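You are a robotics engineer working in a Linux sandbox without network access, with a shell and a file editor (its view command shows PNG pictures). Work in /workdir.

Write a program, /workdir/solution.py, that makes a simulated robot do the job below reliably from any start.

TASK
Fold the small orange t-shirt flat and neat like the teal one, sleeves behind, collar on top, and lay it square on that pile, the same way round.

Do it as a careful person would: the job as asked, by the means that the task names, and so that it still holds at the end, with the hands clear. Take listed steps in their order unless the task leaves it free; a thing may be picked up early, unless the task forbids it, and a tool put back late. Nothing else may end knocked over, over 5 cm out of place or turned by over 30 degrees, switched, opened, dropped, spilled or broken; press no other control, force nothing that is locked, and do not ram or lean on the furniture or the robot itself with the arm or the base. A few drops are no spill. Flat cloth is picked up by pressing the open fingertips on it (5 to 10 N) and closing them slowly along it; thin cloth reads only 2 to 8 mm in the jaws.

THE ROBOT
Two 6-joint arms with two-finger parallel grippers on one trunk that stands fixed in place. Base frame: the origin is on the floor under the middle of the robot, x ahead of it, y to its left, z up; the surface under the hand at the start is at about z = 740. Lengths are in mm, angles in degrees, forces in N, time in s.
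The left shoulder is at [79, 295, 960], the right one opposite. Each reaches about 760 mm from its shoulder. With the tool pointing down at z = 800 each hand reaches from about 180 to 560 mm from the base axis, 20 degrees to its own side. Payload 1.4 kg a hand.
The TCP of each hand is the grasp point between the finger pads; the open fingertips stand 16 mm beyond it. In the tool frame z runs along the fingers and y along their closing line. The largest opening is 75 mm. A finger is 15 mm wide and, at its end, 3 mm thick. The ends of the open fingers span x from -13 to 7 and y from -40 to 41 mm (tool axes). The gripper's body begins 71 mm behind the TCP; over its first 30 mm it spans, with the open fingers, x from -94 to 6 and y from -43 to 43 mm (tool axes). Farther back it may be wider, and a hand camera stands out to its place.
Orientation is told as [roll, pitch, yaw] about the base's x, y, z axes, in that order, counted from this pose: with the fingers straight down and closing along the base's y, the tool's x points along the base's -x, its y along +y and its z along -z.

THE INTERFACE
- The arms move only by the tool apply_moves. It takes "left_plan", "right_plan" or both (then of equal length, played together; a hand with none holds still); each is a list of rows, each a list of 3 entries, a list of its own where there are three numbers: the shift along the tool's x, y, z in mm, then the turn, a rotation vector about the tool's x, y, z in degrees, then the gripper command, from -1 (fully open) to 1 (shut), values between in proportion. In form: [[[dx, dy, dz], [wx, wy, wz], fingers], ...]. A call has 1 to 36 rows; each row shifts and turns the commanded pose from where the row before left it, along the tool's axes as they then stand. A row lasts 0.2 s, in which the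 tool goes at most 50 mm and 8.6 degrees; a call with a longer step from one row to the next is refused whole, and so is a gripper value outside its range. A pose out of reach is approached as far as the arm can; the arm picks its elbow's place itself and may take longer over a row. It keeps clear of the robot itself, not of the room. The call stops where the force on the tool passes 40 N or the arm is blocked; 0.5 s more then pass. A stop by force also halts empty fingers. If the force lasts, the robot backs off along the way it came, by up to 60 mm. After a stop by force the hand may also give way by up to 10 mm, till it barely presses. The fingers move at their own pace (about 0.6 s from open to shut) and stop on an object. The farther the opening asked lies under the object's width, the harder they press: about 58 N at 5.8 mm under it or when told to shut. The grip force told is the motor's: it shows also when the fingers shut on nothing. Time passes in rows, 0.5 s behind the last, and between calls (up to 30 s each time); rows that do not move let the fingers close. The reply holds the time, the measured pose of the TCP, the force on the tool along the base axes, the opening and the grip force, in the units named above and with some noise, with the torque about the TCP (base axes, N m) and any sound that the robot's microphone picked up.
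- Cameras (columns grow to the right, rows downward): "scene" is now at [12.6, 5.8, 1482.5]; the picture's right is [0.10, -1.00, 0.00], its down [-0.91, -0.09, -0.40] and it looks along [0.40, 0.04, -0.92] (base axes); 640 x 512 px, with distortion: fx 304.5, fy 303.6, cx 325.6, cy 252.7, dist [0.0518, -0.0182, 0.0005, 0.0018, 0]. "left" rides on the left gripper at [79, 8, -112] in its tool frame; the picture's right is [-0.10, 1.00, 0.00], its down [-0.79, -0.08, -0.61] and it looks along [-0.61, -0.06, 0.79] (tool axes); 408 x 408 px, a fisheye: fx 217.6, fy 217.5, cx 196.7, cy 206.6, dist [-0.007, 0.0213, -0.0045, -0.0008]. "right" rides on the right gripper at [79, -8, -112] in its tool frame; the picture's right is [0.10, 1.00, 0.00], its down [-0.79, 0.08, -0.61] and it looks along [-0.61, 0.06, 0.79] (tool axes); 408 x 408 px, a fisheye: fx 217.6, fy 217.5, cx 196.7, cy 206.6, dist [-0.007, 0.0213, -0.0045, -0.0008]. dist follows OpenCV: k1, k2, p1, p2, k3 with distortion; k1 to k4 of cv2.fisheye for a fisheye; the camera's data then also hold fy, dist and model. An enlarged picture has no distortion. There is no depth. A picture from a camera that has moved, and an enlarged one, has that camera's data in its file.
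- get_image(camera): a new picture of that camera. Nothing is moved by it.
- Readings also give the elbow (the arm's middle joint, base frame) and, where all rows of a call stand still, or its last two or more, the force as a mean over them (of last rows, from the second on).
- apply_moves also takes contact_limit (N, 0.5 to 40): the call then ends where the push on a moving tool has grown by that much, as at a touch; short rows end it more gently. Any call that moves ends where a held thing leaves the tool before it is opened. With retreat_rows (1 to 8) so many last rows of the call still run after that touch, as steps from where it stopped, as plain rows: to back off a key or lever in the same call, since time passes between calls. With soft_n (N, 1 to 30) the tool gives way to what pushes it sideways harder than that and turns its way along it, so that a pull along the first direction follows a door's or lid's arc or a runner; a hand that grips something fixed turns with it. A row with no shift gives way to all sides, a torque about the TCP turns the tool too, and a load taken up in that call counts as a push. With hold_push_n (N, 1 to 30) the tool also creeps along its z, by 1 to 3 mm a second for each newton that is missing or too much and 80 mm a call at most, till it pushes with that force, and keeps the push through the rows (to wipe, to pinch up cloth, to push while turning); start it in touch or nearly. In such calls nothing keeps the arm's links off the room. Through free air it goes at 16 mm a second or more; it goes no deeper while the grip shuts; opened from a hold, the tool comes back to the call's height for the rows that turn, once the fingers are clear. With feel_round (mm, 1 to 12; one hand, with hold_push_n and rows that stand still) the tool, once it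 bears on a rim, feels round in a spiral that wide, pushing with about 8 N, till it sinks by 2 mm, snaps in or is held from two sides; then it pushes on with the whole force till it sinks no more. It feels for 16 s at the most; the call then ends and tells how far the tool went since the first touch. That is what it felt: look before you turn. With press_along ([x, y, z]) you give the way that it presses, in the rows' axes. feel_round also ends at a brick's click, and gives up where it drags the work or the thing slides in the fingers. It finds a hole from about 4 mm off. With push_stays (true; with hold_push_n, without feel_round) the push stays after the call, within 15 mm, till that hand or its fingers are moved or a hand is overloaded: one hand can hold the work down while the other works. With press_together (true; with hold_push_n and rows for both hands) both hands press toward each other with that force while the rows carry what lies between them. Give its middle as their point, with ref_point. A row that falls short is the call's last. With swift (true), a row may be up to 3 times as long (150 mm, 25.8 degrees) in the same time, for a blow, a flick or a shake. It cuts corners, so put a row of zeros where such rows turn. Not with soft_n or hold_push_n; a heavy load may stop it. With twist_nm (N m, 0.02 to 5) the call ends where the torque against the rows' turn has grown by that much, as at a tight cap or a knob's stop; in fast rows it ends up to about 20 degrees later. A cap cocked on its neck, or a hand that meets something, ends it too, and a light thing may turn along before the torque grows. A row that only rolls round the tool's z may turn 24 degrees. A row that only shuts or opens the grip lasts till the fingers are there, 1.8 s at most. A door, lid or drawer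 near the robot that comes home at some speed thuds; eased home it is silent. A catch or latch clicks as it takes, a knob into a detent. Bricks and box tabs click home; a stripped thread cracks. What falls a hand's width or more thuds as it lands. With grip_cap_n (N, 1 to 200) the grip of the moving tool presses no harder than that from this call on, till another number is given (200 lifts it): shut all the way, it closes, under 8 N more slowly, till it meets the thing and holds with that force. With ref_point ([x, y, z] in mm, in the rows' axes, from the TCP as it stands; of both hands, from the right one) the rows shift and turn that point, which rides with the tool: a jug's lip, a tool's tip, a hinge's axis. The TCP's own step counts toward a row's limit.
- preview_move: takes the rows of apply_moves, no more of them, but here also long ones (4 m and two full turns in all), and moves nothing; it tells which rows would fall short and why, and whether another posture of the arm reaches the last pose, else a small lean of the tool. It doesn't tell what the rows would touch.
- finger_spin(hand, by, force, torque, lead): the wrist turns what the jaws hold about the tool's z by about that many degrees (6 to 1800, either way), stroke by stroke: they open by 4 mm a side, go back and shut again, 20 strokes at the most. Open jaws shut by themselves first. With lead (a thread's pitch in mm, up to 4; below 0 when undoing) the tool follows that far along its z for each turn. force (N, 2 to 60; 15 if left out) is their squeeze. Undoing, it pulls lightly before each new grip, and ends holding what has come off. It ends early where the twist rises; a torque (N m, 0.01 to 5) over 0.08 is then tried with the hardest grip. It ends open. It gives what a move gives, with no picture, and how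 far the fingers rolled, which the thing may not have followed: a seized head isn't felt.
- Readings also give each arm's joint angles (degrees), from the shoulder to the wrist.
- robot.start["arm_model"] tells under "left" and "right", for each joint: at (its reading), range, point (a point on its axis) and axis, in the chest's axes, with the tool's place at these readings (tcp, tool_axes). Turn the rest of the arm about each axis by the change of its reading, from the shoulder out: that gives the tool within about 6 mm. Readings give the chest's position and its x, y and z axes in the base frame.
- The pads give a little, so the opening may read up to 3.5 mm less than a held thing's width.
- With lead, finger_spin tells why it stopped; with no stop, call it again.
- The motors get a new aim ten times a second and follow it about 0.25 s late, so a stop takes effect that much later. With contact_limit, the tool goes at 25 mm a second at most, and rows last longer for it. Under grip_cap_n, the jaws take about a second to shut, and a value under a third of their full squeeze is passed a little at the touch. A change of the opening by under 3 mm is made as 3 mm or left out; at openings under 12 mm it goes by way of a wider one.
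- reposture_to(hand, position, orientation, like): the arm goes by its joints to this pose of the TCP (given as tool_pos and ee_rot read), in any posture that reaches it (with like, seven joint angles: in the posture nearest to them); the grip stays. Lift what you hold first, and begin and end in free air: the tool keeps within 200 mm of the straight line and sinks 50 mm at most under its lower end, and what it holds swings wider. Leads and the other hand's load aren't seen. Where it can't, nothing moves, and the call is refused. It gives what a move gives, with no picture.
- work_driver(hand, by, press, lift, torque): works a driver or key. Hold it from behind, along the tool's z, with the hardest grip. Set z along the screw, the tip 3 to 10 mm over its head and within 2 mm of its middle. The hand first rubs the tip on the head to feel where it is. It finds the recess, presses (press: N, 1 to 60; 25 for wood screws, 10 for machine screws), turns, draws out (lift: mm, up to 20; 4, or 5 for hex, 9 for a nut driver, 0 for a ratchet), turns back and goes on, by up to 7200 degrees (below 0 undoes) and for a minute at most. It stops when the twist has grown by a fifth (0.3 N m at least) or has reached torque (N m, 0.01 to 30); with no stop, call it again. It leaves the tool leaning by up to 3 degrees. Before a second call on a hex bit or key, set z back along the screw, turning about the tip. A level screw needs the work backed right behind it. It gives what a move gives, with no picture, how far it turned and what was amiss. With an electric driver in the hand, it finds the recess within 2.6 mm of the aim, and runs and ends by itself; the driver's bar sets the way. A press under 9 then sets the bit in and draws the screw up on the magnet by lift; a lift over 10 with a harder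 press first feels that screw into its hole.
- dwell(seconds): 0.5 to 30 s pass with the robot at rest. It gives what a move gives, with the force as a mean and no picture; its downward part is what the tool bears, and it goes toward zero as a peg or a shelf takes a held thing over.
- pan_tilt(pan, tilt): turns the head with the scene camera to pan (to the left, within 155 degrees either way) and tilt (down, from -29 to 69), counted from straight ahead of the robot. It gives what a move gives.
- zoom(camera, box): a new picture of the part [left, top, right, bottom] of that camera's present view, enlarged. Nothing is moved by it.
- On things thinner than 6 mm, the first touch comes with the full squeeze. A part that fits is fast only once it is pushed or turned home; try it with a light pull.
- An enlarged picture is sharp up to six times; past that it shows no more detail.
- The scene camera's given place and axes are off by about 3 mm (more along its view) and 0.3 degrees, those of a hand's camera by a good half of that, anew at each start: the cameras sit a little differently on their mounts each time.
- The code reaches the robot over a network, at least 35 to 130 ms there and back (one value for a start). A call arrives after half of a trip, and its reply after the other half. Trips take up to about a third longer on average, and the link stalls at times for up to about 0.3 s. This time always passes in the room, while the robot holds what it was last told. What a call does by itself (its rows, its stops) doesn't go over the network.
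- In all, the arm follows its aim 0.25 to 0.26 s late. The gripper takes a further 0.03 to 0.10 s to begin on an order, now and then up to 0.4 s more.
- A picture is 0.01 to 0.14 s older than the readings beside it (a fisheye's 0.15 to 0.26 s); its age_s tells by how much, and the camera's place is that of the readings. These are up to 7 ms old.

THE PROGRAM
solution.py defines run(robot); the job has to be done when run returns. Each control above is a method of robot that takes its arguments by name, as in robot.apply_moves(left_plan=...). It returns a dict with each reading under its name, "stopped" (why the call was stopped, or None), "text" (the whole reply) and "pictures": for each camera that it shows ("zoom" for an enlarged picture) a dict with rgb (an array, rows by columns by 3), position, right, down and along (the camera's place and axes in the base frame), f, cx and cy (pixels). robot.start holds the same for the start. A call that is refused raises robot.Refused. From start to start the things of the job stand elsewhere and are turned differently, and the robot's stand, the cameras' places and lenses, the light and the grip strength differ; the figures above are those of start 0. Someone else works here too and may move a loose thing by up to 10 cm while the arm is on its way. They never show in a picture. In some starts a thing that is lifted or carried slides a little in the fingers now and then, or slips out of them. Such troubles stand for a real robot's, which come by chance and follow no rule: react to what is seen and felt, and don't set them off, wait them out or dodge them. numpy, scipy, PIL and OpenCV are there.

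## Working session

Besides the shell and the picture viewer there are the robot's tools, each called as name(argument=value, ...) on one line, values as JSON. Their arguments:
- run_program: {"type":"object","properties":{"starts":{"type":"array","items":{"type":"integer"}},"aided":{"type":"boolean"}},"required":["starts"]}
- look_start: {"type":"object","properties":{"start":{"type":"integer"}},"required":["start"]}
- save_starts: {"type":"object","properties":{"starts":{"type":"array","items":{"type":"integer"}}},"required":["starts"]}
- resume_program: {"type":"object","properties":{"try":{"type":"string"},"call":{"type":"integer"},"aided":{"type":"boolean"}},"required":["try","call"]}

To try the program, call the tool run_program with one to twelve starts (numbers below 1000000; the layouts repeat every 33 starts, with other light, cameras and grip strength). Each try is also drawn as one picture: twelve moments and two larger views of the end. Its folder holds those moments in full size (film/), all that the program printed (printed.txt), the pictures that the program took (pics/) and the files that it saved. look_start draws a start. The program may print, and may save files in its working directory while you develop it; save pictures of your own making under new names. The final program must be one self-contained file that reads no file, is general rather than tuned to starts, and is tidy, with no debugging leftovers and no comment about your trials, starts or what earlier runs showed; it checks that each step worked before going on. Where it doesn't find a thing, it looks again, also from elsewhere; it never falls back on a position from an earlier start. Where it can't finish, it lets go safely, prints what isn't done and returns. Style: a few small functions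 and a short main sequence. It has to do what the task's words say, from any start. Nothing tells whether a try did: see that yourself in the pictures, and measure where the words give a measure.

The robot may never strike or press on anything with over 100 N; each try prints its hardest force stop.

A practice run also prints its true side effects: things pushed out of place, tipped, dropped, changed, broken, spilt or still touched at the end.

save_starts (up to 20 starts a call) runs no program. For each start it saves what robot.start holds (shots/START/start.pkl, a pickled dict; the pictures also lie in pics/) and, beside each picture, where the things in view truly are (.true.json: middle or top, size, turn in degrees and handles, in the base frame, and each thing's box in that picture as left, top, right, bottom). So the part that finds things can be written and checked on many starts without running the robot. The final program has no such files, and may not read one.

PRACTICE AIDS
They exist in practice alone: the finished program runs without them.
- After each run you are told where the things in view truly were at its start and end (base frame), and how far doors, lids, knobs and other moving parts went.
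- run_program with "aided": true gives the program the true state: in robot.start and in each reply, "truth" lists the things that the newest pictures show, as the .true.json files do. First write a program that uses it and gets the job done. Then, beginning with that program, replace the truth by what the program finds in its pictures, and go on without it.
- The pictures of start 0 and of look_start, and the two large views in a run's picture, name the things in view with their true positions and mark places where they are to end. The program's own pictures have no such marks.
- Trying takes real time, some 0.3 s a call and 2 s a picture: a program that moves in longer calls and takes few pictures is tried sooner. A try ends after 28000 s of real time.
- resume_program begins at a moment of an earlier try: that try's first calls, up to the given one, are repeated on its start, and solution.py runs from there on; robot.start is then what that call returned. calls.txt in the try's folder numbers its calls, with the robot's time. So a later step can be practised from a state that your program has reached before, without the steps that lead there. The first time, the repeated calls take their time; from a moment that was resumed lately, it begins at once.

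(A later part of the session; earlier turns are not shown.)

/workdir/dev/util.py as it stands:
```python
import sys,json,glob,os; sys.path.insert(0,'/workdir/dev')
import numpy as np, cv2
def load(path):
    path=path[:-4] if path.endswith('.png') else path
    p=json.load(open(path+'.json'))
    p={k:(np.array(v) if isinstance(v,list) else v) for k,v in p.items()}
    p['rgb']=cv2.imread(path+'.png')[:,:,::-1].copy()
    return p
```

```bash
cd /workdir && cat dev/core.py
```

```text
from functools import partial

import cv2
import numpy as np
from scipy.spatial import cKDTree
from scipy.spatial.transform import Rotation

HANDS = ("left", "right")
SHOULDER = {"left": np.array([60.0, 300.0, 960.0]), "right": np.array([60.0, -300.0, 960.0])}
TABLE = 740.0
UP = np.array([0.0, 0.0, 1.0])
DOWN = np.diag([-1.0, 1.0, -1.0])
TIP = 16.0
OPENING = 33.0

# Half of the shirt's outline: (distance from the hem, distance from the middle line).
PATTERN = [(0, 166), (263, 166), (247, 204), (337, 259), (400, 165), (440, 67), (450, 54), (439, 30), (435, 0)]
LENGTH = 450.0


class Trouble(Exception):
    """A step did not work and cannot be mended."""


# ---------------------------------------------------------------- geometry

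def unit(deg):
    return np.array([np.cos(np.radians(deg)), np.sin(np.radians(deg)), 0.0])


def heading(vec):
    return np.degrees(np.arctan2(vec[1], vec[0]))


def wrap(deg):
    return (deg + 180) % 360 - 180


def turn(axis, deg):
    return Rotation.from_rotvec(np.asarray(axis, float) * np.radians(deg)).as_matrix()


def tool(yaw, pitch=0.0, roll=0.0):
    """Tool axes; pitch points the fingers along the heading yaw, roll to the left of it."""
    return turn(UP, yaw) @ turn([1, 0, 0], roll) @ turn([0, 1, 0], -pitch) @ DOWN


class Frame:
    """Axes on the table: s runs toward a garment's collar, v to the left of that."""

    def __init__(self, origin, angle):
        self.origin, self.angle = np.array([origin[0], origin[1], TABLE]), angle
        self.s, self.v = unit(angle), unit(angle + 90)

    def at(self, s, v, z=0.0):
        return self.origin + np.multiply(s, self.s) + v * self.v + z * UP

    def local(self, points):
        d = np.asarray(points)[..., :2] - self.origin[:2]
        return np.stack([d @ self.s[:2], d @ self.v[:2]], -1)


def joints(hand, tip, axes):
    """Stretch (mm) of the arm and its joint angles for a fingertip pose."""
    x, z = axes[:, 0], axes[:, 2]
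    wrist = tip - 182.4 * z - 43.7 * x - SHOULDER[hand]
    out, side = unit(heading(wrist)), unit(heading(wrist) + 90)
    pitch = np.arctan2(z @ out, -z[2])
    r, h = wrist @ out - 20 - 74 * np.sin(pitch), wrist[2] + 74 * np.cos(pitch)
    bend = np.arccos(np.clip((r * r + h * h - 264.0 ** 2 - 252.3 ** 2) / (2 * 264.0 * 252.3), -1, 1))
    upper = np.arctan2(r, h) - np.arctan2(252.3 * np.sin(bend), 264.0 + 252.3 * np.cos(bend))
    elbow = bend + np.radians(13.8)
    rest = -out * np.cos(pitch) - UP * np.sin(pitch)
    spin = np.arctan2(np.cross(x, rest) @ z, rest @ x)
    return np.hypot(r, h), np.degrees([upper, elbow, np.pi - pitch - upper - elbow, np.arcsin(z @ side), spin])


def margin(hand, tip, axes):
    """How far a pose lies inside the arm's limits; negative when it is out of reach."""
    stretch, q = joints(hand, tip, axes)
    return min((510 - stretch) / 2, *(np.array([118, 172, 88, 88, 118]) - np.abs(q)))


def lean(hand, tip, axes, about=None):
    """The axes, leaned outward (about a given line, if any) and twisted as little as is needed to reach the point."""
    side = unit(heading(tip - SHOULDER[hand]) - 90)
    about = side if about is None else about * np.sign(about @ side)
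    options = []
    for angle in range(0, 71, 2):
        leaned = turn(about, angle) @ axes
        spin = joints(hand, tip, leaned)[1][-1]
        options.append(leaned @ turn(UP, spin - np.clip(spin, -112, 112)))
        if margin(hand, tip, options[-1]) >= 4:
            break
    return max(options, key=lambda o: margin(hand, tip, o))


# ---------------------------------------------------------------- seeing

def project(pic, points):
    d = np.asarray(points, float) - pic["position"]
    depth = np.maximum(d @ pic["along"], 1.0)
    x, y = d @ pic["right"] / depth, d @ pic["down"] / depth
    k = pic.get("dist")
    if pic.get("model") == "fisheye":
        r = np.hypot(x, y) + 1e-9
        t = np.arctan(r)
        scale = t * (1 + k[0] * t ** 2 + k[1] * t ** 4 + k[2] * t ** 6 + k[3] * t ** 8) / r
        x, y = x * scale, y * scale
    elif k is not None:
        r2 = np.minimum(x * x + y * y, 3.0)
        scale = 1 + k[0] * r2 + k[1] * r2 ** 2 + k[4] * r2 ** 3
        x, y = (x * scale + 2 * k[2] * x * y + k[3] * (r2 + 2 * x * x),
                y * scale + k[2] * (r2 + 2 * y * y) + 2 * k[3] * x * y)
    return np.stack([pic["f"] * x + pic["cx"], pic.get("fy", pic["f"]) * y + pic["cy"]], -1)


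def top_view(pic, centre, half, height, step=1.0):
    """The picture as seen from above on a level plane; rows run along x, columns along y."""
    offsets = np.arange(-half, half + step / 2, step)
    x, y = np.meshgrid(centre[0] + offsets, centre[1] + offsets, indexing="ij")
    uv = project(pic, np.dstack([x, y, np.full_like(x, TABLE + height)])).astype(np.float32)
    rgb = cv2.GaussianBlur(pic["rgb"].astype(np.float32), (0, 0), 0.7)
    pale = rgb.min(2)
    white = rgb[pale >= np.percentile(pale, 90)].mean(0)
    return cv2.remap(rgb * (200 / white), uv[..., 0], uv[..., 1], cv2.INTER_LINEAR)


def colour_mask(rgb, colour):
    r, g, b = np.moveaxis(rgb, -1, 0)
    if colour == "orange":
        return ((r - g) > 0.15 * (r + g) + 2) & ((r - b) > 0.25 * (r + b))
    return ((g - r) > 0.2 * (r + g) + 2) & (b > 0.7 * g)


def outline(pic, colour, centre, half, height, step=1.0):
    """Outline (base x, y) of the largest patch of that colour, or None."""
    mask = colour_mask(top_view(pic, centre, half, height, step), colour).astype(np.uint8)
    mask = cv2.morphologyEx(mask, cv2.MORPH_OPEN, np.ones((3, 3), np.uint8))
    mask = cv2.morphologyEx(mask, cv2.MORPH_CLOSE, np.ones((5, 5), np.uint8))
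    found = max(cv2.findContours(mask, cv2.RETR_EXTERNAL, cv2.CHAIN_APPROX_NONE)[0], key=cv2.contourArea, default=None)
    if found is None or cv2.contourArea(found) * step ** 2 < 3000:
        return None
    return found[:, 0, ::-1] * step - half + np.asarray(centre[:2], float)


def pattern(v_low=-300.0, v_high=300.0, s_low=0.0):
    """Points along the outline that the shirt has when it is folded at these lines."""
    half = np.array([(0, 0)] + PATTERN, float)
    corners = np.vstack([half, half[-2::-1] * [1, -1]])
    mask = np.zeros((480, 600), np.uint8)
    cv2.fillPoly(mask, [np.int32(corners[:, ::-1] + [300, 10])], 1)
    mask[:, :int(300 + v_low)] = mask[:, int(301 + v_high):] = mask[:int(10 + s_low)] = 0
    return cv2.findContours(mask, cv2.RETR_EXTERNAL, cv2.CHAIN_APPROX_NONE)[0][0][:, 0, ::-1] - [10.0, 300.0]


def fit(model, points, angles):
    """The frame that lays the model outline best on the points, and the mean gap left."""
    tree, points, results = cKDTree(model), points[::3], []
    for angle in angles:
        frame = Frame(points.mean(0) - turn(UP, angle)[:2, :2] @ model.mean(0), angle)
        for _ in range(40):
            gap, nearest = tree.query(frame.local(points))
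            weight = 1 / (1 + (gap / 8) ** 2)
            a, b = (p - np.average(p, 0, weight) for p in (model[nearest], points))
            angle = np.degrees(np.arctan2(weight @ (a[:, 0] * b[:, 1] - a[:, 1] * b[:, 0]), weight @ (a * b).sum(1)))
            frame = Frame(np.average(points - model[nearest] @ turn(UP, angle)[:2, :2].T, 0, weight), angle)
        results.append((frame, gap.mean()))
    return min(results, key=lambda r: r[1])


def edge(local, axis, sign, low, high):
    """Offset and slope of the outline's outermost side along that axis, between low and high on the other."""
    other = local[:, 1 - axis]
    spots = [x for x in np.arange(low, high + 1, 6.0) if np.any(np.abs(other - x) < 3)]
    if len(spots) < 4:
        raise Trouble("an edge of the cloth is not where it should be")
    reach = [sign * np.max(sign * local[np.abs(other - x) < 3, axis]) for x in spots]
    return np.poly1d(np.polyfit(spots, reach, 1))


# ---------------------------------------------------------------- moving

class Arms:
    """Moves the fingertips through absolute poses and keeps track of what was commanded."""

    PARK = {"left": (np.array([270.0, 440.0, 980.0]), tool(25)), "right": (np.array([130.0, -600.0, 980.0]), tool(-70))}

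    def __init__(self, robot):
        self.robot, self.reply = robot, robot.start
        self.aim = {h: self.pose(h) for h in HANDS}
        self.opening = {h: self.width(h) if self.width(h) > 30 or self.reply[h + "_gripper_force"] < 5 else 0.0 for h in HANDS}
        self.scene, self.drifts, self.seen, self.astray = None, [], {}, set()

    def pose(self, hand):
        axes = Rotation.from_euler("xyz", self.reply[hand + "_ee_rot"], degrees=True).as_matrix() @ DOWN
        return np.array(self.reply[hand + "_tool_pos"]) + TIP * axes[:, 2], axes

    def width(self, hand):
        return self.reply[hand + "_grip_width"]

    def rows(self, hand, count, tip, axes, opening=None):
        start, now = self.aim[hand]
        spin = Rotation.from_matrix(now.T @ axes).as_rotvec() / count
        self.opening[hand] = self.opening[hand] if opening is None else opening
        grip, rows = float(np.clip(1 - self.opening[hand] / 37.5, -1, 1)), []
        for _ in range(count):
            then = now @ Rotation.from_rotvec(spin).as_matrix()
            shift = (tip - start) / count - TIP * (then[:, 2] - now[:, 2])
            rows.append([(now.T @ shift).tolist(), np.degrees(spin).tolist(), grip])
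            now = then
        self.aim[hand] = (np.array(tip, float), axes)
        return rows

    def move(self, paths, step=45.0, **options):
        """paths: for each hand a list of (fingertip, axes[, opening]). False if the move was stopped."""
        plans = {h: [] for h in paths}
        for goals in zip(*paths.values()):
            count = 1
            for hand, (tip, axes, *_) in zip(paths, goals):
                swing = np.degrees(Rotation.from_matrix(self.aim[hand][1].T @ axes).magnitude())
                count = max(count, int(np.ceil(max(np.linalg.norm(tip - self.aim[hand][0]) / step, swing / 8.4))))
            for hand, goal in zip(paths, goals):
                plans[hand] += self.rows(hand, count, *goal)
        for i in range(0, max(map(len, plans.values())), 36):
            self.reply = self.robot.apply_moves(**{h + "_plan": p[i:i + 36] for h, p in plans.items()}, **options)
            if self.reply["stopped"] or "out of reach" in self.reply["text"]:
                self.aim.update({h: self.pose(h) for h in paths})
                self.astray.update(paths)
                return False
        return True

    def shift(self, shifts, step=45.0, **options):
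        return self.move({h: [(self.aim[h][0] + d, self.aim[h][1])] for h, d in shifts.items()}, step, **options)

    def draw(self, shifts, step, about=None):
        """Like shift, but the hands lean as far as the way asks for."""
        ends = {h: self.aim[h][0] + d for h, d in shifts.items()}
        return self.move({h: [(p, lean(h, p, self.aim[h][1], about))] for h, p in ends.items()}, step)

    def grip(self, hands, opening):
        """Opens or shuts the jaws and waits for them."""
        self.move({h: [(*self.aim[h], opening)] * (1 if opening else 2) for h in hands}, grip_cap_n=30)

    def holding(self):
        return min(self.width(h) for h in HANDS) > 1.3

    def press(self, hands, firm):
        """Lowers the fingertips onto the work till the soft joints have given way by a set amount."""
        self.shift({h: UP * (TABLE - 2 - self.aim[h][0][2]) for h in hands}, step=12)
        for _ in range(2):
            give = {h: firm * (6 + np.linalg.norm((self.aim[h][0] - SHOULDER[h])[:2]) / 40) for h in hands}
            more = {h: give[h] - (self.pose(h)[0][2] - self.aim[h][0][2]) for h in hands}
            if max(more.values()) < 2:
                break
            self.shift({h: -UP * max(more[h], 0) for h in hands}, step=12)

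    def leave(self, hands=HANDS, height=100.0):
        """Takes the hands straight up and out of the camera's view."""
        self.draw({h: UP * max(TABLE + height - self.aim[h][0][2], 1.0) for h in hands}, 30)
        self.swing({h: self.PARK[h] for h in hands})
        for hand in sorted(self.astray.intersection(hands)):
            tip, axes = self.aim[hand] = self.PARK[hand]
            angles = Rotation.from_matrix(axes @ DOWN).as_euler("xyz", degrees=True)
            self.reply = self.robot.reposture_to(hand=hand, position=list(tip - TIP * axes[:, 2]), orientation=list(angles))
            self.astray.remove(hand)

    def swing(self, goals, opening=None):
        """Takes the hands through free air to the poses, each on a curve round its own shoulder."""
        paths = {}
        for hand, (tip, axes) in goals.items():
            (a, start), base = self.aim[hand], SHOULDER[hand]
            polar = np.array([[np.linalg.norm((p - base)[:2]), heading(p - base), p[2] - base[2]] for p in (a, tip)])
            spin = Rotation.from_matrix((turn(UP, -polar[0, 1]) @ start).T @ turn(UP, -polar[1, 1]) @ axes).as_rotvec()
            paths[hand] = []
            for t in (0.25, 0.5, 0.75, 1.0):
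                r, bearing, z = polar[0] + t * (polar[1] - polar[0])
                p = base + r * unit(bearing) + z * UP
                o = turn(UP, bearing - polar[0, 1]) @ start @ Rotation.from_rotvec(t * spin).as_matrix()
                paths[hand].append((p, lean(hand, p, o), opening[hand] if isinstance(opening, dict) else opening))
        return self.move(paths)

    def approach(self, poses, opening, height):
        """Brings the fingertips from above to that height over the poses; False if stopped or if the work was moved."""
        if not self.swing({h: (p + 100 * UP, axes) for h, (p, axes) in poses.items()}, opening) or self.disturbed():
            return False
        return self.move({h: [(p + height * UP, lean(h, p + height * UP, axes, axes[:, 1]))] for h, (p, axes) in poses.items()})

    def disturbed(self):
        """Whether a garment that was looked at since the last approach now shows well outside that outline."""
        pic, half, step, strays = self.picture("scene"), 400, 4.0, 0
        while self.seen:
            colour, (points, height) = self.seen.popitem()
            mask = colour_mask(top_view(pic, points.mean(0), half, height, step), colour).astype(np.uint8)
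            known = [np.int32(np.round((points - points.mean(0) + half) / step))[:, ::-1].copy()]
            cv2.polylines(cv2.fillPoly(mask, known, 0), known, True, 0, 3)
            strays += cv2.morphologyEx(mask, cv2.MORPH_OPEN, np.ones((3, 3), np.uint8)).sum()
        if strays: DBG("strays %d" % strays)
        return strays > 40

    def drift(self):
        """How far the hands found the cloth from where the scene camera puts it."""
        return np.mean(self.drifts, 0) if self.drifts else np.zeros(2)

    def picture(self, camera):
        return self.robot.get_image(camera=camera)["pictures"][camera]

    def close_up(self, centre, half, height=0.0):
        self.scene = self.scene or self.picture("scene")
        uv = project(self.scene, [[centre[0] + i, centre[1] + j, TABLE + height] for i in (-half, half) for j in (-half, half)])
        box = np.clip([uv.min(0), uv.max(0)], 0, np.array(self.scene["rgb"].shape[1::-1]) - 1)
        return self.robot.zoom(camera="scene", box=[int(x) for x in box.ravel()])["pictures"]["zoom"]


def find(arms, colour, height):
    """Outline of the garment of that colour: a look at the whole table, then a close one."""
    for pan in (None, 20, -35, -5):
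        if pan is not None:
            arms.robot.pan_tilt(pan=pan, tilt=62)
        arms.scene = arms.picture("scene")
        rough = outline(arms.scene, colour, (500, -100), 750, height, step=4.0)
        if rough is not None:
            centre, half = (rough.max(0) + rough.min(0)) / 2, np.ceil(np.ptp(rough, axis=0).max() / 2 + 30)
            fine = outline(arms.close_up(centre, half, height), colour, centre, half, height)
            if fine is not None:
                arms.seen[colour] = (fine, height)
                return fine + arms.drift()
    raise Trouble(f"the {colour} shirt is not in view")


def hand_offset(arms, hand, points, spot):
    """How far the hand, standing on the cloth, is from the spot, judged by the outline in its own picture."""
    half, reach = 45, 35
    tip = arms.pose(hand)[0]
    view = top_view(arms.picture(hand), tip, half, tip[2] - TABLE)
    cloth, level = colour_mask(view, "orange"), view.mean(2)
    bare = ~cloth & (level > 75)
    seen = cloth.astype(np.float32) - bare
    expected = -np.ones((2 * (half + reach) + 1,) * 2, np.float32)
    cv2.fillPoly(expected, [np.int32(np.round(points - spot[:2] + half + reach))[:, ::-1]], 1)
    score = cv2.matchTemplate(expected, seen, cv2.TM_CCORR) / max(np.abs(seen).sum(), 1)
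    offsets = reach - np.indices(score.shape)
    best = np.unravel_index(np.argmax(score - 2e-5 * (offsets ** 2).sum(0)), score.shape)
    if score[best] < 0.8 or min(cloth.mean(), bare.mean()) < 0.04:
        return None
    return np.append(offsets[:, best[0], best[1]], 0.0)
```

```bash
cd /workdir && cat dev/steps.py
```

```text
# ---------------------------------------------------------------- folding

def half_width(s):
    """Half the width of the folded strip; it tapers, since the collar end spreads when it is turned over."""
    return np.interp(s, [0, LENGTH], CFG["half"])


def slide(arms, frame, goal, spots, points, spread, low):
    """Presses both hands on the shirt and slides it from one frame to the other, keeping its outline beyond low."""
    swing, middle = wrap(goal.angle - frame.angle), np.mean(spots, 0)
    start, end = frame.at(*middle), goal.at(*middle)
    shares = np.linspace(0, 1, int(max(abs(swing) / 7, np.linalg.norm(end - start) / 25, 2)) + 2)
    centres = [start + t * (end - start) for t in shares]
    for t, centre in zip(shares[1:], centres[1:]):
        centre[:2] = np.maximum(centre[:2], low - ((points - start[:2]) @ turn(UP, swing * t)[:2, :2].T).min(0))
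    paths = {}
    for hand, spot in zip(HANDS, spots):
        arm = frame.at(*spot) - start
        tips = [c + turn(UP, swing * t) @ (arm + spread * min(4 * t, 1) * unit(heading(arm))) for c, t in zip(centres, shares)]
        yaw = heading(tips[len(tips) // 2] - SHOULDER[hand]) - swing / 2
        paths[hand] = [(p, lean(hand, p, tool(yaw + swing * t))) for p, t in zip(tips, shares)]
    if arms.approach({h: p[0] for h, p in paths.items()}, 0, 35):
        arms.press(HANDS, CFG["firm"])
        DBG("slide")
        arms.move({h: [(np.append(p[:2], arms.aim[h][0][2]), axes) for p, axes in path[1:]] for h, path in paths.items()})
        lag = {h: (arms.aim[h][0] - arms.pose(h)[0]) * [1, 1, 0] for h in HANDS}
        arms.shift(lag, step=20)
        DBG("slid")
        arms.shift({h: 30 * UP - lag[h] for h in HANDS}, step=20)
    arms.leave()


def survey(arms, model, angles):
    """The frame and outline of the orange shirt, if it has the shape of the model, else None."""
    points = find(arms, "orange", 3 if np.ptp(model[:, 1]) > 250 else 7)
    frame, gap = fit(model, points, angles)
    REPORT(frame, points, gap)
    return (frame, points) if gap < 9 else None


def bring(arms, model, goal, spots, spread, low):
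    """Slides the shirt till it lies at the goal, with the hands at these spots of it; gives its frame and outline."""
    angles = range(0, 360, 30) if spots is None else range(-15, 136, 30)
    for attempt in range(5):
        seen = survey(arms, model, angles)
        if seen is None:
            raise Trouble("the shirt does not lie as it should for the next fold")
        frame, points = seen
        swing = wrap(goal.angle - frame.angle)
        if max(abs(swing) / 7, np.linalg.norm(frame.at(225, 0) - goal.at(225, 0)) / 30) < (1 if attempt < 3 else 1.7):
            return seen
        across = 140 * unit(90 - swing / 2 - frame.angle)[:2]
        slide(arms, frame, goal, spots or [(245, 0) + across, (245, 0) - across], points, spread, low)
    raise Trouble("the shirt could not be slid into place")


def pinch(arms, poses, height, firm, points=None):
    """Pinches up the cloth at the poses, guided by the hand cameras if its outline is given.

    Gives each hand's aiming offset, or None if a hand holds nothing."""
    if not arms.approach(poses, OPENING, height):
        return None
    aims = {h: 2 * p - arms.pose(h)[0] for h, (p, _) in poses.items()}
    hands, drift = HANDS, arms.drift()
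    for last in (False, False, True):
        arms.move({h: [(np.append(aims[h][:2], TABLE + height), arms.aim[h][1])] for h in hands})
        arms.press(hands, firm)
        offsets = {h: (arms.pose(h)[0] - p) * [1, 1, 0] for h, (p, _) in poses.items()}
        misses = {h: -offsets[h] if points is None else hand_offset(arms, h, points, poses[h][0]) for h in hands}
        DBG("pressed %s" % {h: m if m is None else m[:2].round().tolist() for h, m in misses.items()})
        hands = [h for h, m in misses.items() if m is not None and np.linalg.norm(m) > 3.5 and not last]
        if points is not None:
            arms.drifts += [drift + (offsets[h] + m)[:2] for h, m in misses.items() if m is not None and h not in hands]
        if not hands:
            break
        aims.update({h: arms.aim[h][0] + misses[h] for h in hands})
        arms.shift({h: UP * (TABLE + height - arms.aim[h][0][2]) for h in hands})
    if points is None: DBG("blind", cams=HANDS)
    arms.grip(HANDS, 0)
    arms.shift({h: UP * (TABLE + 18 - arms.aim[h][0][2]) for h in HANDS})
    DBG("lifted %s" % arms.drift().round(1))
    if not arms.holding():
        arms.grip(HANDS, OPENING)
        return None
    return offsets


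def arc(start, end, rise, count, roundness=2.0):
    """Points on an arch from start to end: a flattened half circle, or more pointed if less round."""
    turns = np.linspace(0, np.pi, count + 1)[1:]
    heights = rise * (1 - np.abs(np.cos(turns)) ** roundness) ** (1 / roundness) + 8 * (turns < 2)
    return [start + (end - start) * (1 - np.cos(t)) / 2 + z * UP for t, z in zip(turns, heights)]


def lay_over(arms, paths, wipes, about=None):
    """Takes the pinched cloth along the paths and wipes it off the fingers; after an early slip lays it back."""
    over = arms.move(paths)
    if not over:
        reached = int(np.argmin([np.linalg.norm(p - arms.pose("left")[0]) for p, _ in paths["left"]]))
        over = reached > len(paths["left"]) / 2
        arms.move({h: path[reached:] if over else path[reached::-1] for h, path in paths.items()})
    DBG("over")
    arms.grip(HANDS, 14 if over else OPENING)
    if over:
        arms.draw(wipes, 15, about)
    return over


def fold_side(arms, frame, points, side, attempt):
    """Folds one side over with its sleeve, a hand at the hem and a hand at the cuff."""
    local = frame.local(points)
    seam = side * edge(local, 1, side, 15, 90)(14)
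    hem = edge(local, 0, -1, *sorted((side * 110, side * 155)))(side * 150)
    depth = np.max(side * local[:, 1]) - 16
    cuff = local[side * local[:, 1] > depth, 0]
    spots = {"left": ((cuff.min() + cuff.max()) / 2, depth), "right": (hem + 14, seam - 9)}
    poses, paths = {}, {}
    for hand, (s, v) in spots.items():
        line = half_width(s) if side > 0 else 2 * half_width(s) - edge(local, 1, 1, 20, 400)(s)
        height = 18 if side < 0 and hand == "left" else 14
        start, end = frame.at(s, side * (v - OPENING / 2)), frame.at(s, side * (2 * (line + 7) - v + OPENING), height)
        tips = [start] + arc(start, end, 0.7 * (v - OPENING - line), 12)
        axes = max((tool(frame.angle + a) for a in (0, 180)), key=lambda o: min(margin(hand, p, o) for p in tips))
        poses[hand], *paths[hand] = [(p + 3 * axes[:, 0], axes) for p in tips]
    offsets = pinch(arms, poses, 18, CFG["hard"] + 0.2 * attempt, points)
    if offsets is None:
        return False
    paths = {h: [(p + offsets[h], lean(h, p + offsets[h], axes, frame.s)) for p, axes in paths[h]] for h in HANDS}
    return lay_over(arms, paths, {"left": -side * 60 * frame.v, "right": -side * 25 * frame.v}, frame.s)


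def fold_collar(arms, frame, points, attempt):
    """Takes the strip by its shoulders and folds the collar half over onto the hem half."""
    V = CFG["collar"]
    local, slant = frame.local(points), V["slant"]
    line = (edge(local, 0, -1, -70, 70)(0) + LENGTH - 20) / 2
    poses, paths, wipes = {}, {}, {}
    for hand, side in zip(HANDS, (1, -1)):
        out = unit(side * slant)[:2]
        corner = np.array([V["s"], edge(local, 1, side, 330, 410)(415) - side * V["inset"]]) - 5 * attempt * out
        inner = corner - out * OPENING
        start = frame.at(*(corner + inner) / 2)
        end = frame.at(2 * line - inner[0] + V["short"], inner[1] + side * V["taut"], V["z"])
        path = []
        for t, p in zip(np.linspace(0, 1, 21), [start] + arc(start, end, V["rise"] * (inner[0] - line), 20, V["round"])):
            yaw = frame.angle - side * (90 - np.interp(t, [0, 0.5, 1], [slant, 0, -20]))
            towards = frame.angle - side * np.interp(t, [0, 0.4], [90 - slant, 90])
            axes = turn(unit(towards - 90), 34) @ tool(yaw)
            axes = lean(hand, p, axes, None if t else axes[:, 1])
            path.append((p + 3 * axes[:, 0], axes))
        poses[hand], *paths[hand] = path
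        wipes[hand] = -40 * unit(frame.angle - side * 35)
    return pinch(arms, poses, 21, CFG["hard"]) is not None and lay_over(arms, paths, wipes)


def fold_hem(arms, frame, points, attempt):
    """Takes the strip by its hem and folds that half over the sleeves."""
    V = CFG["hem"]
    local = frame.local(points)
    hem, middle = edge(local, 0, -1, -70, 70), (edge(local, 1, 1, 20, 400) + edge(local, 1, -1, 20, 400)) / 2
    poses, paths = {}, {}
    for hand, side in zip(HANDS, (1, -1)):
        v, depth = middle(0) + side * V["v"], OPENING - V["out"] + 5 * attempt
        start = frame.at(hem(v) + depth - OPENING / 2, v)
        end = frame.at(V["end"] - depth, middle(400) + side * (V["v"] + V["taut"]), V["z"])
        poses[hand], *paths[hand] = [corner_pose(hand, p, frame.angle, V["lean"]) for p in [start] + arc(start, end, V["rise"], 16)]
    wipes = {h: V["wipe"] * frame.s for h in HANDS}
    return pinch(arms, poses, 24, CFG["hard"]) is not None and lay_over(arms, paths, wipes, frame.v)


def fold(arms, name, how, *place):
    """Brings the shirt into place and makes a fold; looks and tries again where the cloth was not taken."""
    for attempt in range(4):
        done = how(arms, *bring(arms, *place), attempt=attempt)
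        arms.leave()
        if done:
            return
    raise Trouble(f"the {name} is not folded over")


# ---------------------------------------------------------------- stacking

def rectangle(points):
    """Frame at the middle of a folded shirt, its s pointing away from the robot, and its size."""
    frame = Frame(points.mean(0), (cv2.minAreaRect(points.astype(np.float32))[2] + 45) % 90 - 45)
    left, right = (edge(frame.local(points), 1, side, -65, 75) for side in (1, -1))
    frame = Frame(frame.at(0, (left(0) + right(0)) / 2), frame.angle + np.degrees(np.arctan((left[1] + right[1]) / 2)))
    local = frame.local(points)
    return Frame(frame.at((local[:, 0].max() + local[:, 0].min()) / 2, 0), frame.angle), np.ptp(local, axis=0)


def push(arms, pile, size, goal):
    """Pushes the pile toward the goal with both open fingers at the foot of a long side, or else of an end."""
    V = CFG["push"]
    most = abs(goal.origin[1] - pile.origin[1]) / 8
    swing = np.clip(goal.angle - pile.angle, -most, most)
    along, aside = Frame(pile.origin, pile.angle + swing / 2).local(goal.origin)
    if along < -22 - abs(aside) / 15 or abs(aside) < min(abs(along), 25):
        facing, swing, ahead, across = 0 if along > 0 else 180, 0.0, abs(along), 0.0
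    else:
        facing, ahead = 90 * np.sign(aside), abs(aside)
        across = -np.sign(aside) * np.clip(1.2 * along, -0.6 * ahead, 0.6 * ahead)
    depth, width = size[::-1] / 2 if facing % 180 else size / 2
    spot = np.clip(-(across * depth + V["c"] ** 2 * np.radians(swing)) / ahead, 50 - width, width - 50)
    midway, path = Frame(pile.origin, pile.angle + facing + swing / 2), []
    for t, gap, z in [(0, 55, -3)] + [(t, 8, 5) for t in np.linspace(0, 1, 7)] + [(1, 40, 15)]:
        frame = Frame(midway.at(t * ahead, t * across), pile.angle + facing + t * swing)
        tip = frame.at(-depth - gap, spot, z)
        tip[2] += np.linalg.norm((tip - SHOULDER["right"])[:2]) / 70
        axes = tool(pile.angle + t * swing - (facing if facing % 180 else 0), -V["tilt"] if facing else -10)
        path.append((tip, lean("right", tip, axes, axes[:, 1])))
    print("push", facing, round(ahead), round(across), round(spot), round(swing), "z", path[0][1][:, 2].round(2), path[1][1][:, 2].round(2), path[-1][1][:, 2].round(2))
    if arms.approach({"right": path[0]}, 75, 0):
        DBG("beside", cams=["right"])
        arms.move({"right": path[1:-1]}, step=15, contact_limit=18)
        DBG("pushed", cams=["right"])
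        arms.draw({"right": path[-1][0] - path[-2][0]}, 15)
    arms.leave(["right"], 150)


def move_pile(arms, colour, height, goal, near):
    """Pushes the pile till its top shirt, of that colour, lies near the goal; gives that shirt's frame and size."""
    for _ in range(7):
        frame, size = rectangle(find(arms, colour, height))
        print(colour, frame.origin.round(), round(frame.angle, 1), size.round(), "goal", goal.origin[:2].round(), round(goal.angle))
        if np.linalg.norm(frame.origin - goal.origin) < near:
            return frame, size
        push(arms, frame, size, goal)
    raise Trouble("the pile could not be pushed into place")


def corner_pose(hand, tip, angle, inward):
    """Pose of a hand on a corner of the packet's fold: closing across the fold, leaning away from the other hand."""
    side = 1 if hand == "left" else -1
    options = [(abs(a) + b + c, turn(unit(angle - 90), b) @ tool(angle - side * (90 - c), inward + a))
               for a in range(-12, 13, 3) for b in range(0, 31, 5) for c in (0, 10, 20)]
    axes = min(options, key=lambda o: o[0] + 20 * max(0, 4 - margin(hand, tip, o[1])))[1]
    return tip + 3 * axes[:, 0], axes


def carry(arms, points, pile, length, attempt):
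    """Takes the packet by the corners of its fold and draws it up onto the pile, its collar end trailing."""
    V = CFG["two"]
    box, size = rectangle(points)
    print("packet", box.origin.round(), round(box.angle, 1), size.round())
    if size[0] > length + 50:
        raise Trouble("the shirt is not folded in half")
    local = box.local(points)
    crease = edge(local, 0, 1, -70, 70)
    left, right = (edge(local, 1, side, 30, 95)(95) - side * V["inset"] for side in (1, -1))
    spots = {h: box.at(crease(v) + V["out"] - 5 * attempt - OPENING / 2, v) for h, v in zip(HANDS, (left, right))}
    start = Frame((spots["left"] + spots["right"]) / 2, heading(spots["left"] - spots["right"]) - 90)
    end, span = Frame(pile.at(length / 2 - V["short"], 0), pile.angle), (left - right) / 2 + V["taut"]

    def through(frame, way, leans):
        paths = {h: [corner_pose(h, frame.at(s, side * span, z), frame.angle, inward) for s, z in way]
                 for h, side, inward in zip(HANDS, (1, -1), leans)}
        return arms.move(paths, step=V["step"])

    poses = {h: corner_pose(h, spots[h], box.angle, inward) for h, inward in zip(HANDS, (38, 25))}
    if pinch(arms, poses, 34, 1.0) is None:
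        return False
    H = V["h"]
    ready = min(end.local(start.at(22 - H, 0))[0], -length)
    laid = through(start, [(-15, 55), (-45, 95), (22 - H, H)], (38, 25)) and through(end, [(ready, H)], (48, 18))
    DBG("across", zoom=end.at(-250, 0), half=200)
    laid = laid and through(end, [(-160, H), (-100, H), (-35, H), (-17, H - 24), (-5, H - 48), (0, V["z"])], (48, 18))
    DBG("down")
    if not laid:
        arms.draw({h: 70 * end.s + UP * (TABLE + 60 - arms.aim[h][0][2]) for h in HANDS}, 20)
    arms.grip(HANDS, 24)
    arms.draw({h: side * 35 * end.v + 12 * end.s + 12 * UP for h, side in zip(HANDS, (1, -1))}, 12)
    return laid


def turn_onto(arms, points, pile, length, attempt):
    """Lifts the packet by its fold and drapes it over the pile, so that its underside comes on top."""
    V = CFG["flip"]
    box, size = rectangle(points)
    print("packet", box.origin.round(), round(box.angle, 1), size.round())
    if size[0] > length + 50:
        raise Trouble("the shirt is not folded in half")
    local = box.local(points)
    crease = edge(local, 0, -1, -70, 70)
    middle = np.mean([edge(local, 1, side, -95, 60)(-95) for side in (1, -1)])
    spots = {h: box.at(crease(v) - V["out"] + 5 * attempt + OPENING / 2, v) for h, v in zip(HANDS, (middle + V["v"], middle - V["v"]))}
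    start = Frame((spots["left"] + spots["right"]) / 2, heading(spots["left"] - spots["right"]) - 90)
    end, span = Frame(pile.at(length / 2 - V["short"], 0), pile.angle), V["v"] + V["taut"]

    def through(frame, way, leans):
        paths = {h: [corner_pose(h, frame.at(s, side * span, z), frame.angle, inward) for s, z in way]
                 for h, side, inward in zip(HANDS, (1, -1), leans)}
        return arms.move(paths, step=V["step"])

    poses = {h: corner_pose(h, spots[h], box.angle, inward) for h, inward in zip(HANDS, (40, 34))}
    if pinch(arms, poses, 34, 1.0) is None:
        return False
    H = V["h"]
    laid = through(start, [(5, 55), (20, 130), (30, 200), (30, H)], (40, 34))
    DBG("hang", zoom=start.at(60, 0), half=260)
    laid = laid and through(end, [(-length - 10, H), (-length - 10, 250)], (50, 26))
    DBG("across")
    laid = laid and through(end, [(-190, 225), (-140, 190), (-95, 150), (-55, 112), (-25, 85), (0, V["z"])], (50, 26))
    DBG("down")
    arms.grip(HANDS, 24)
    arms.draw({h: V["wipe"][0] * end.s + side * V["wipe"][1] * end.v + V["wipe"][2] * UP for h, side in zip(HANDS, (1, -1))}, 12)
    return laid


def stack(arms):
    """Pushes the pile into reach of both hands, lays the packet on it and pushes the pile back to where it was."""
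    home = rectangle(find(arms, "teal", 36))[0]
    work = Frame((np.clip(home.origin[0], 455, 525), -245), home.angle - np.clip(home.angle + 5, -15, 20))
    if CFG["way"] == "B":
        x = np.clip(home.origin[0], 400, 480)
        work = Frame((x, min(-245, 0.6 * (x - 455) - 245) if x < 455 else x - 700), work.angle)
    top = ("teal", 36)
    try:
        for attempt in range(4):
            pile, size = move_pile(arms, *top, work, 28)
            laid = (turn_onto if CFG["way"] == "B" else carry)(arms, find(arms, "orange", 14), pile, size[0], attempt)
            arms.leave(height=170)
            if laid:
                top = ("orange", 60)
                box = check(arms, pile, size)
                SIDEVIEW(arms, pile)
                home = Frame(home.at(*pile.local(box.origin)), home.angle + box.angle - pile.angle)
                return
        raise Trouble("the folded shirt is not on the pile")
    finally:
        move_pile(arms, *top, home, 28)


def check(arms, pile, size):
    """Measures the laid shirt against the one under it."""
    points = find(arms, "orange", 60)
    local = pile.local(points)
    box, dims = rectangle(points)
    print("LAID", pile.local(box.origin).round(), round(box.angle - pile.angle, 1), dims.round(), local.min(0).round(), local.max(0).round())
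    return box


def run(robot):
    arms = Arms(robot)
    SETUP(arms)
    try:
        robot.pan_tilt(pan=-5, tilt=62)
        arms.leave(height=220)
        clear = find(arms, "teal", 36)[:, 1].max() + 30
        y, half, stage = max(-175, clear + 20), half_width(LENGTH / 2), CFG["stage"]
        if stage < 1:
            fold(arms, "first side", partial(fold_side, side=1), pattern(), Frame((495, y), 90), None, 4, (-np.inf, clear))
            fold(arms, "second side", partial(fold_side, side=-1), pattern(v_high=half), Frame((330, y), 90), [(340, 30), (70, 30)], 0, (-np.inf, clear))
        if stage < 2 and CFG["way"] == "B":
            fold(arms, "hem half", fold_hem, pattern(-half, half), Frame((238, 5), -2), [(365, 0), (45, 0)], 2, (215, clear))
        elif stage < 2:
            fold(arms, "collar half", fold_collar, pattern(-half, half), Frame((220, 10), -2), [(380, 0), (50, 0)], 2, (215, clear))
        if not CFG["stop"]:
            stack(arms)
    except (Trouble, robot.Refused) as trouble:
        print("Not done:", trouble)
        arms.grip(HANDS, OPENING)
        arms.leave()
```

```bash
cd /workdir/dev && cat laid.py && cat res.py && ls ../runs | tail -40 | tr '\n' ' ' && python3 laid.py a 046 "66 68 71 77 79 80 87 90" 300 2>&1 | tail -3
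```

```text
# usage: laid.py out run starts : packet before the carry, during the crossing, and as laid
from util import *
from core import *
import re
out,run=sys.argv[1],sys.argv[2]
size=int(sys.argv[4]) if len(sys.argv)>4 else 310
def view(f,h,tag):
    p=load(f)
    d=p['along']; d=d+p['right']*(p['rgb'].shape[1]/2-p['cx'])/p['f']+p['down']*(p['rgb'].shape[0]/2-p['cy'])/p['f']; c=p['position']+d*(740+h-p['position'][2])/d[2]
    o=outline(p,'orange',c,330,h,2.0)
    if o is None: return np.zeros((size,size,3),np.uint8)
    (cx,cy),_,a=cv2.minAreaRect(o.astype(np.float32)); a=(a+45)%90-45
    F=Frame((cx,cy),a); half=155
    g=np.linspace(half,-half,size); s,v=np.meshgrid(g,g,indexing='ij')
    P=F.origin+s[...,None]*F.s+v[...,None]*F.v+h*UP
    uv=project(p,P).astype(np.float32)
    im=cv2.remap(p['rgb'],uv[...,0],uv[...,1],cv2.INTER_LINEAR)[...,::-1].copy()
    k=size/2/half
    cv2.rectangle(im,(int(size/2-94.5*k),int(size/2-114.5*k)),(int(size/2+94.5*k),int(size/2+114.5*k)),(255,0,0),1)
    cv2.putText(im,tag,(3,14),0,0.45,(0,0,0),1,cv2.LINE_AA)
    return im
tiles=[]
for s in sys.argv[3].split(','):
    fs=sorted(glob.glob(f'/workdir/runs/{run}_start{s}/pics/*_zoom.png'))
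    info=[]
    for f in fs:
        p=load(f)
        o=outline(p,'orange',(430,-200),520,14,4.0)
        info.append(None if o is None else (o.mean(0),np.ptp(o,axis=0),cv2.contourArea(o.astype(np.float32))))
    pk=[i for i,x in enumerate(info) if x and x[1].max()<290 and abs(x[0][1])<70 and x[2]>30000]
    ld=[i for i,x in enumerate(info) if x and x[1].max()<360 and x[0][1]<-200 and x[2]>38000 and x[0][0]>330 and pk and i>pk[-1]]
    col=[view(fs[pk[-1]],14,s+' packet') if pk else None, view(fs[ld[0]],60,s+' laid') if ld else None, view(fs[-1],60,s+' end')]
    tiles.append(np.vstack([c if c is not None else np.zeros((size,size,3),np.uint8) for c in col]))
cv2.imwrite(f'/workdir/dev/{out}.png',np.hstack(tiles))
# usage: res.py run [pattern]: short logs
import sys,glob,re
pat=sys.argv[2] if len(sys.argv)>2 else r"^(\{|frame|packet|LAID|Not|  |strays|teal|orange)"
for d in sorted(glob.glob(f'/workdir/runs/{sys.argv[1]}_start*'),key=lambda d:int(d.split('start')[-1])):
    print('==',d.split('start')[-1])
    for l in open(d+'/log.txt'):
        l=l.rstrip()
        if l.startswith('lifted') and 'lifted' not in pat: print('   w',re.findall(r'w([\d.]+)',l), l.split(' t=')[0][7:])
        elif re.search(pat,l): print(re.sub(r' +',' ',l.replace(' 740.',''))[:150])
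041_start19 041_start24 041_start25 041_start32 041_start5 042_start15 042_start18 042_start19 042_start25 042_start32 042_start5 043_start33 043_start35 043_start38 043_start39 043_start44 043_start47 043_start49 043_start51 043_start54 043_start57 043_start58 043_start65 044_start0 045_start0 045_start1 045_start2 045_start3 046_start66 046_start68 046_start71 046_start72 046_start77 046_start79 046_start80 046_start84 046_start87 046_start90 046_start91 046_start98     col=[view(fs[pk[-1]],14,s+' packet') if pk else None, view(fs[ld[0]],60,s+' laid') if ld else None, view(fs[-1],60,s+' end')]
                                                                                                             ~~^^^^
IndexError: list index out of range
```

```bash
cd /workdir/dev && python3 laid.py a 046 "66,68,71,77,79,80,87,90" 240 2>&1 | tail -3; python3 laid.py b 043 "33,35,38,39,44,47,49,51" 240
```

```text
(no output)
```

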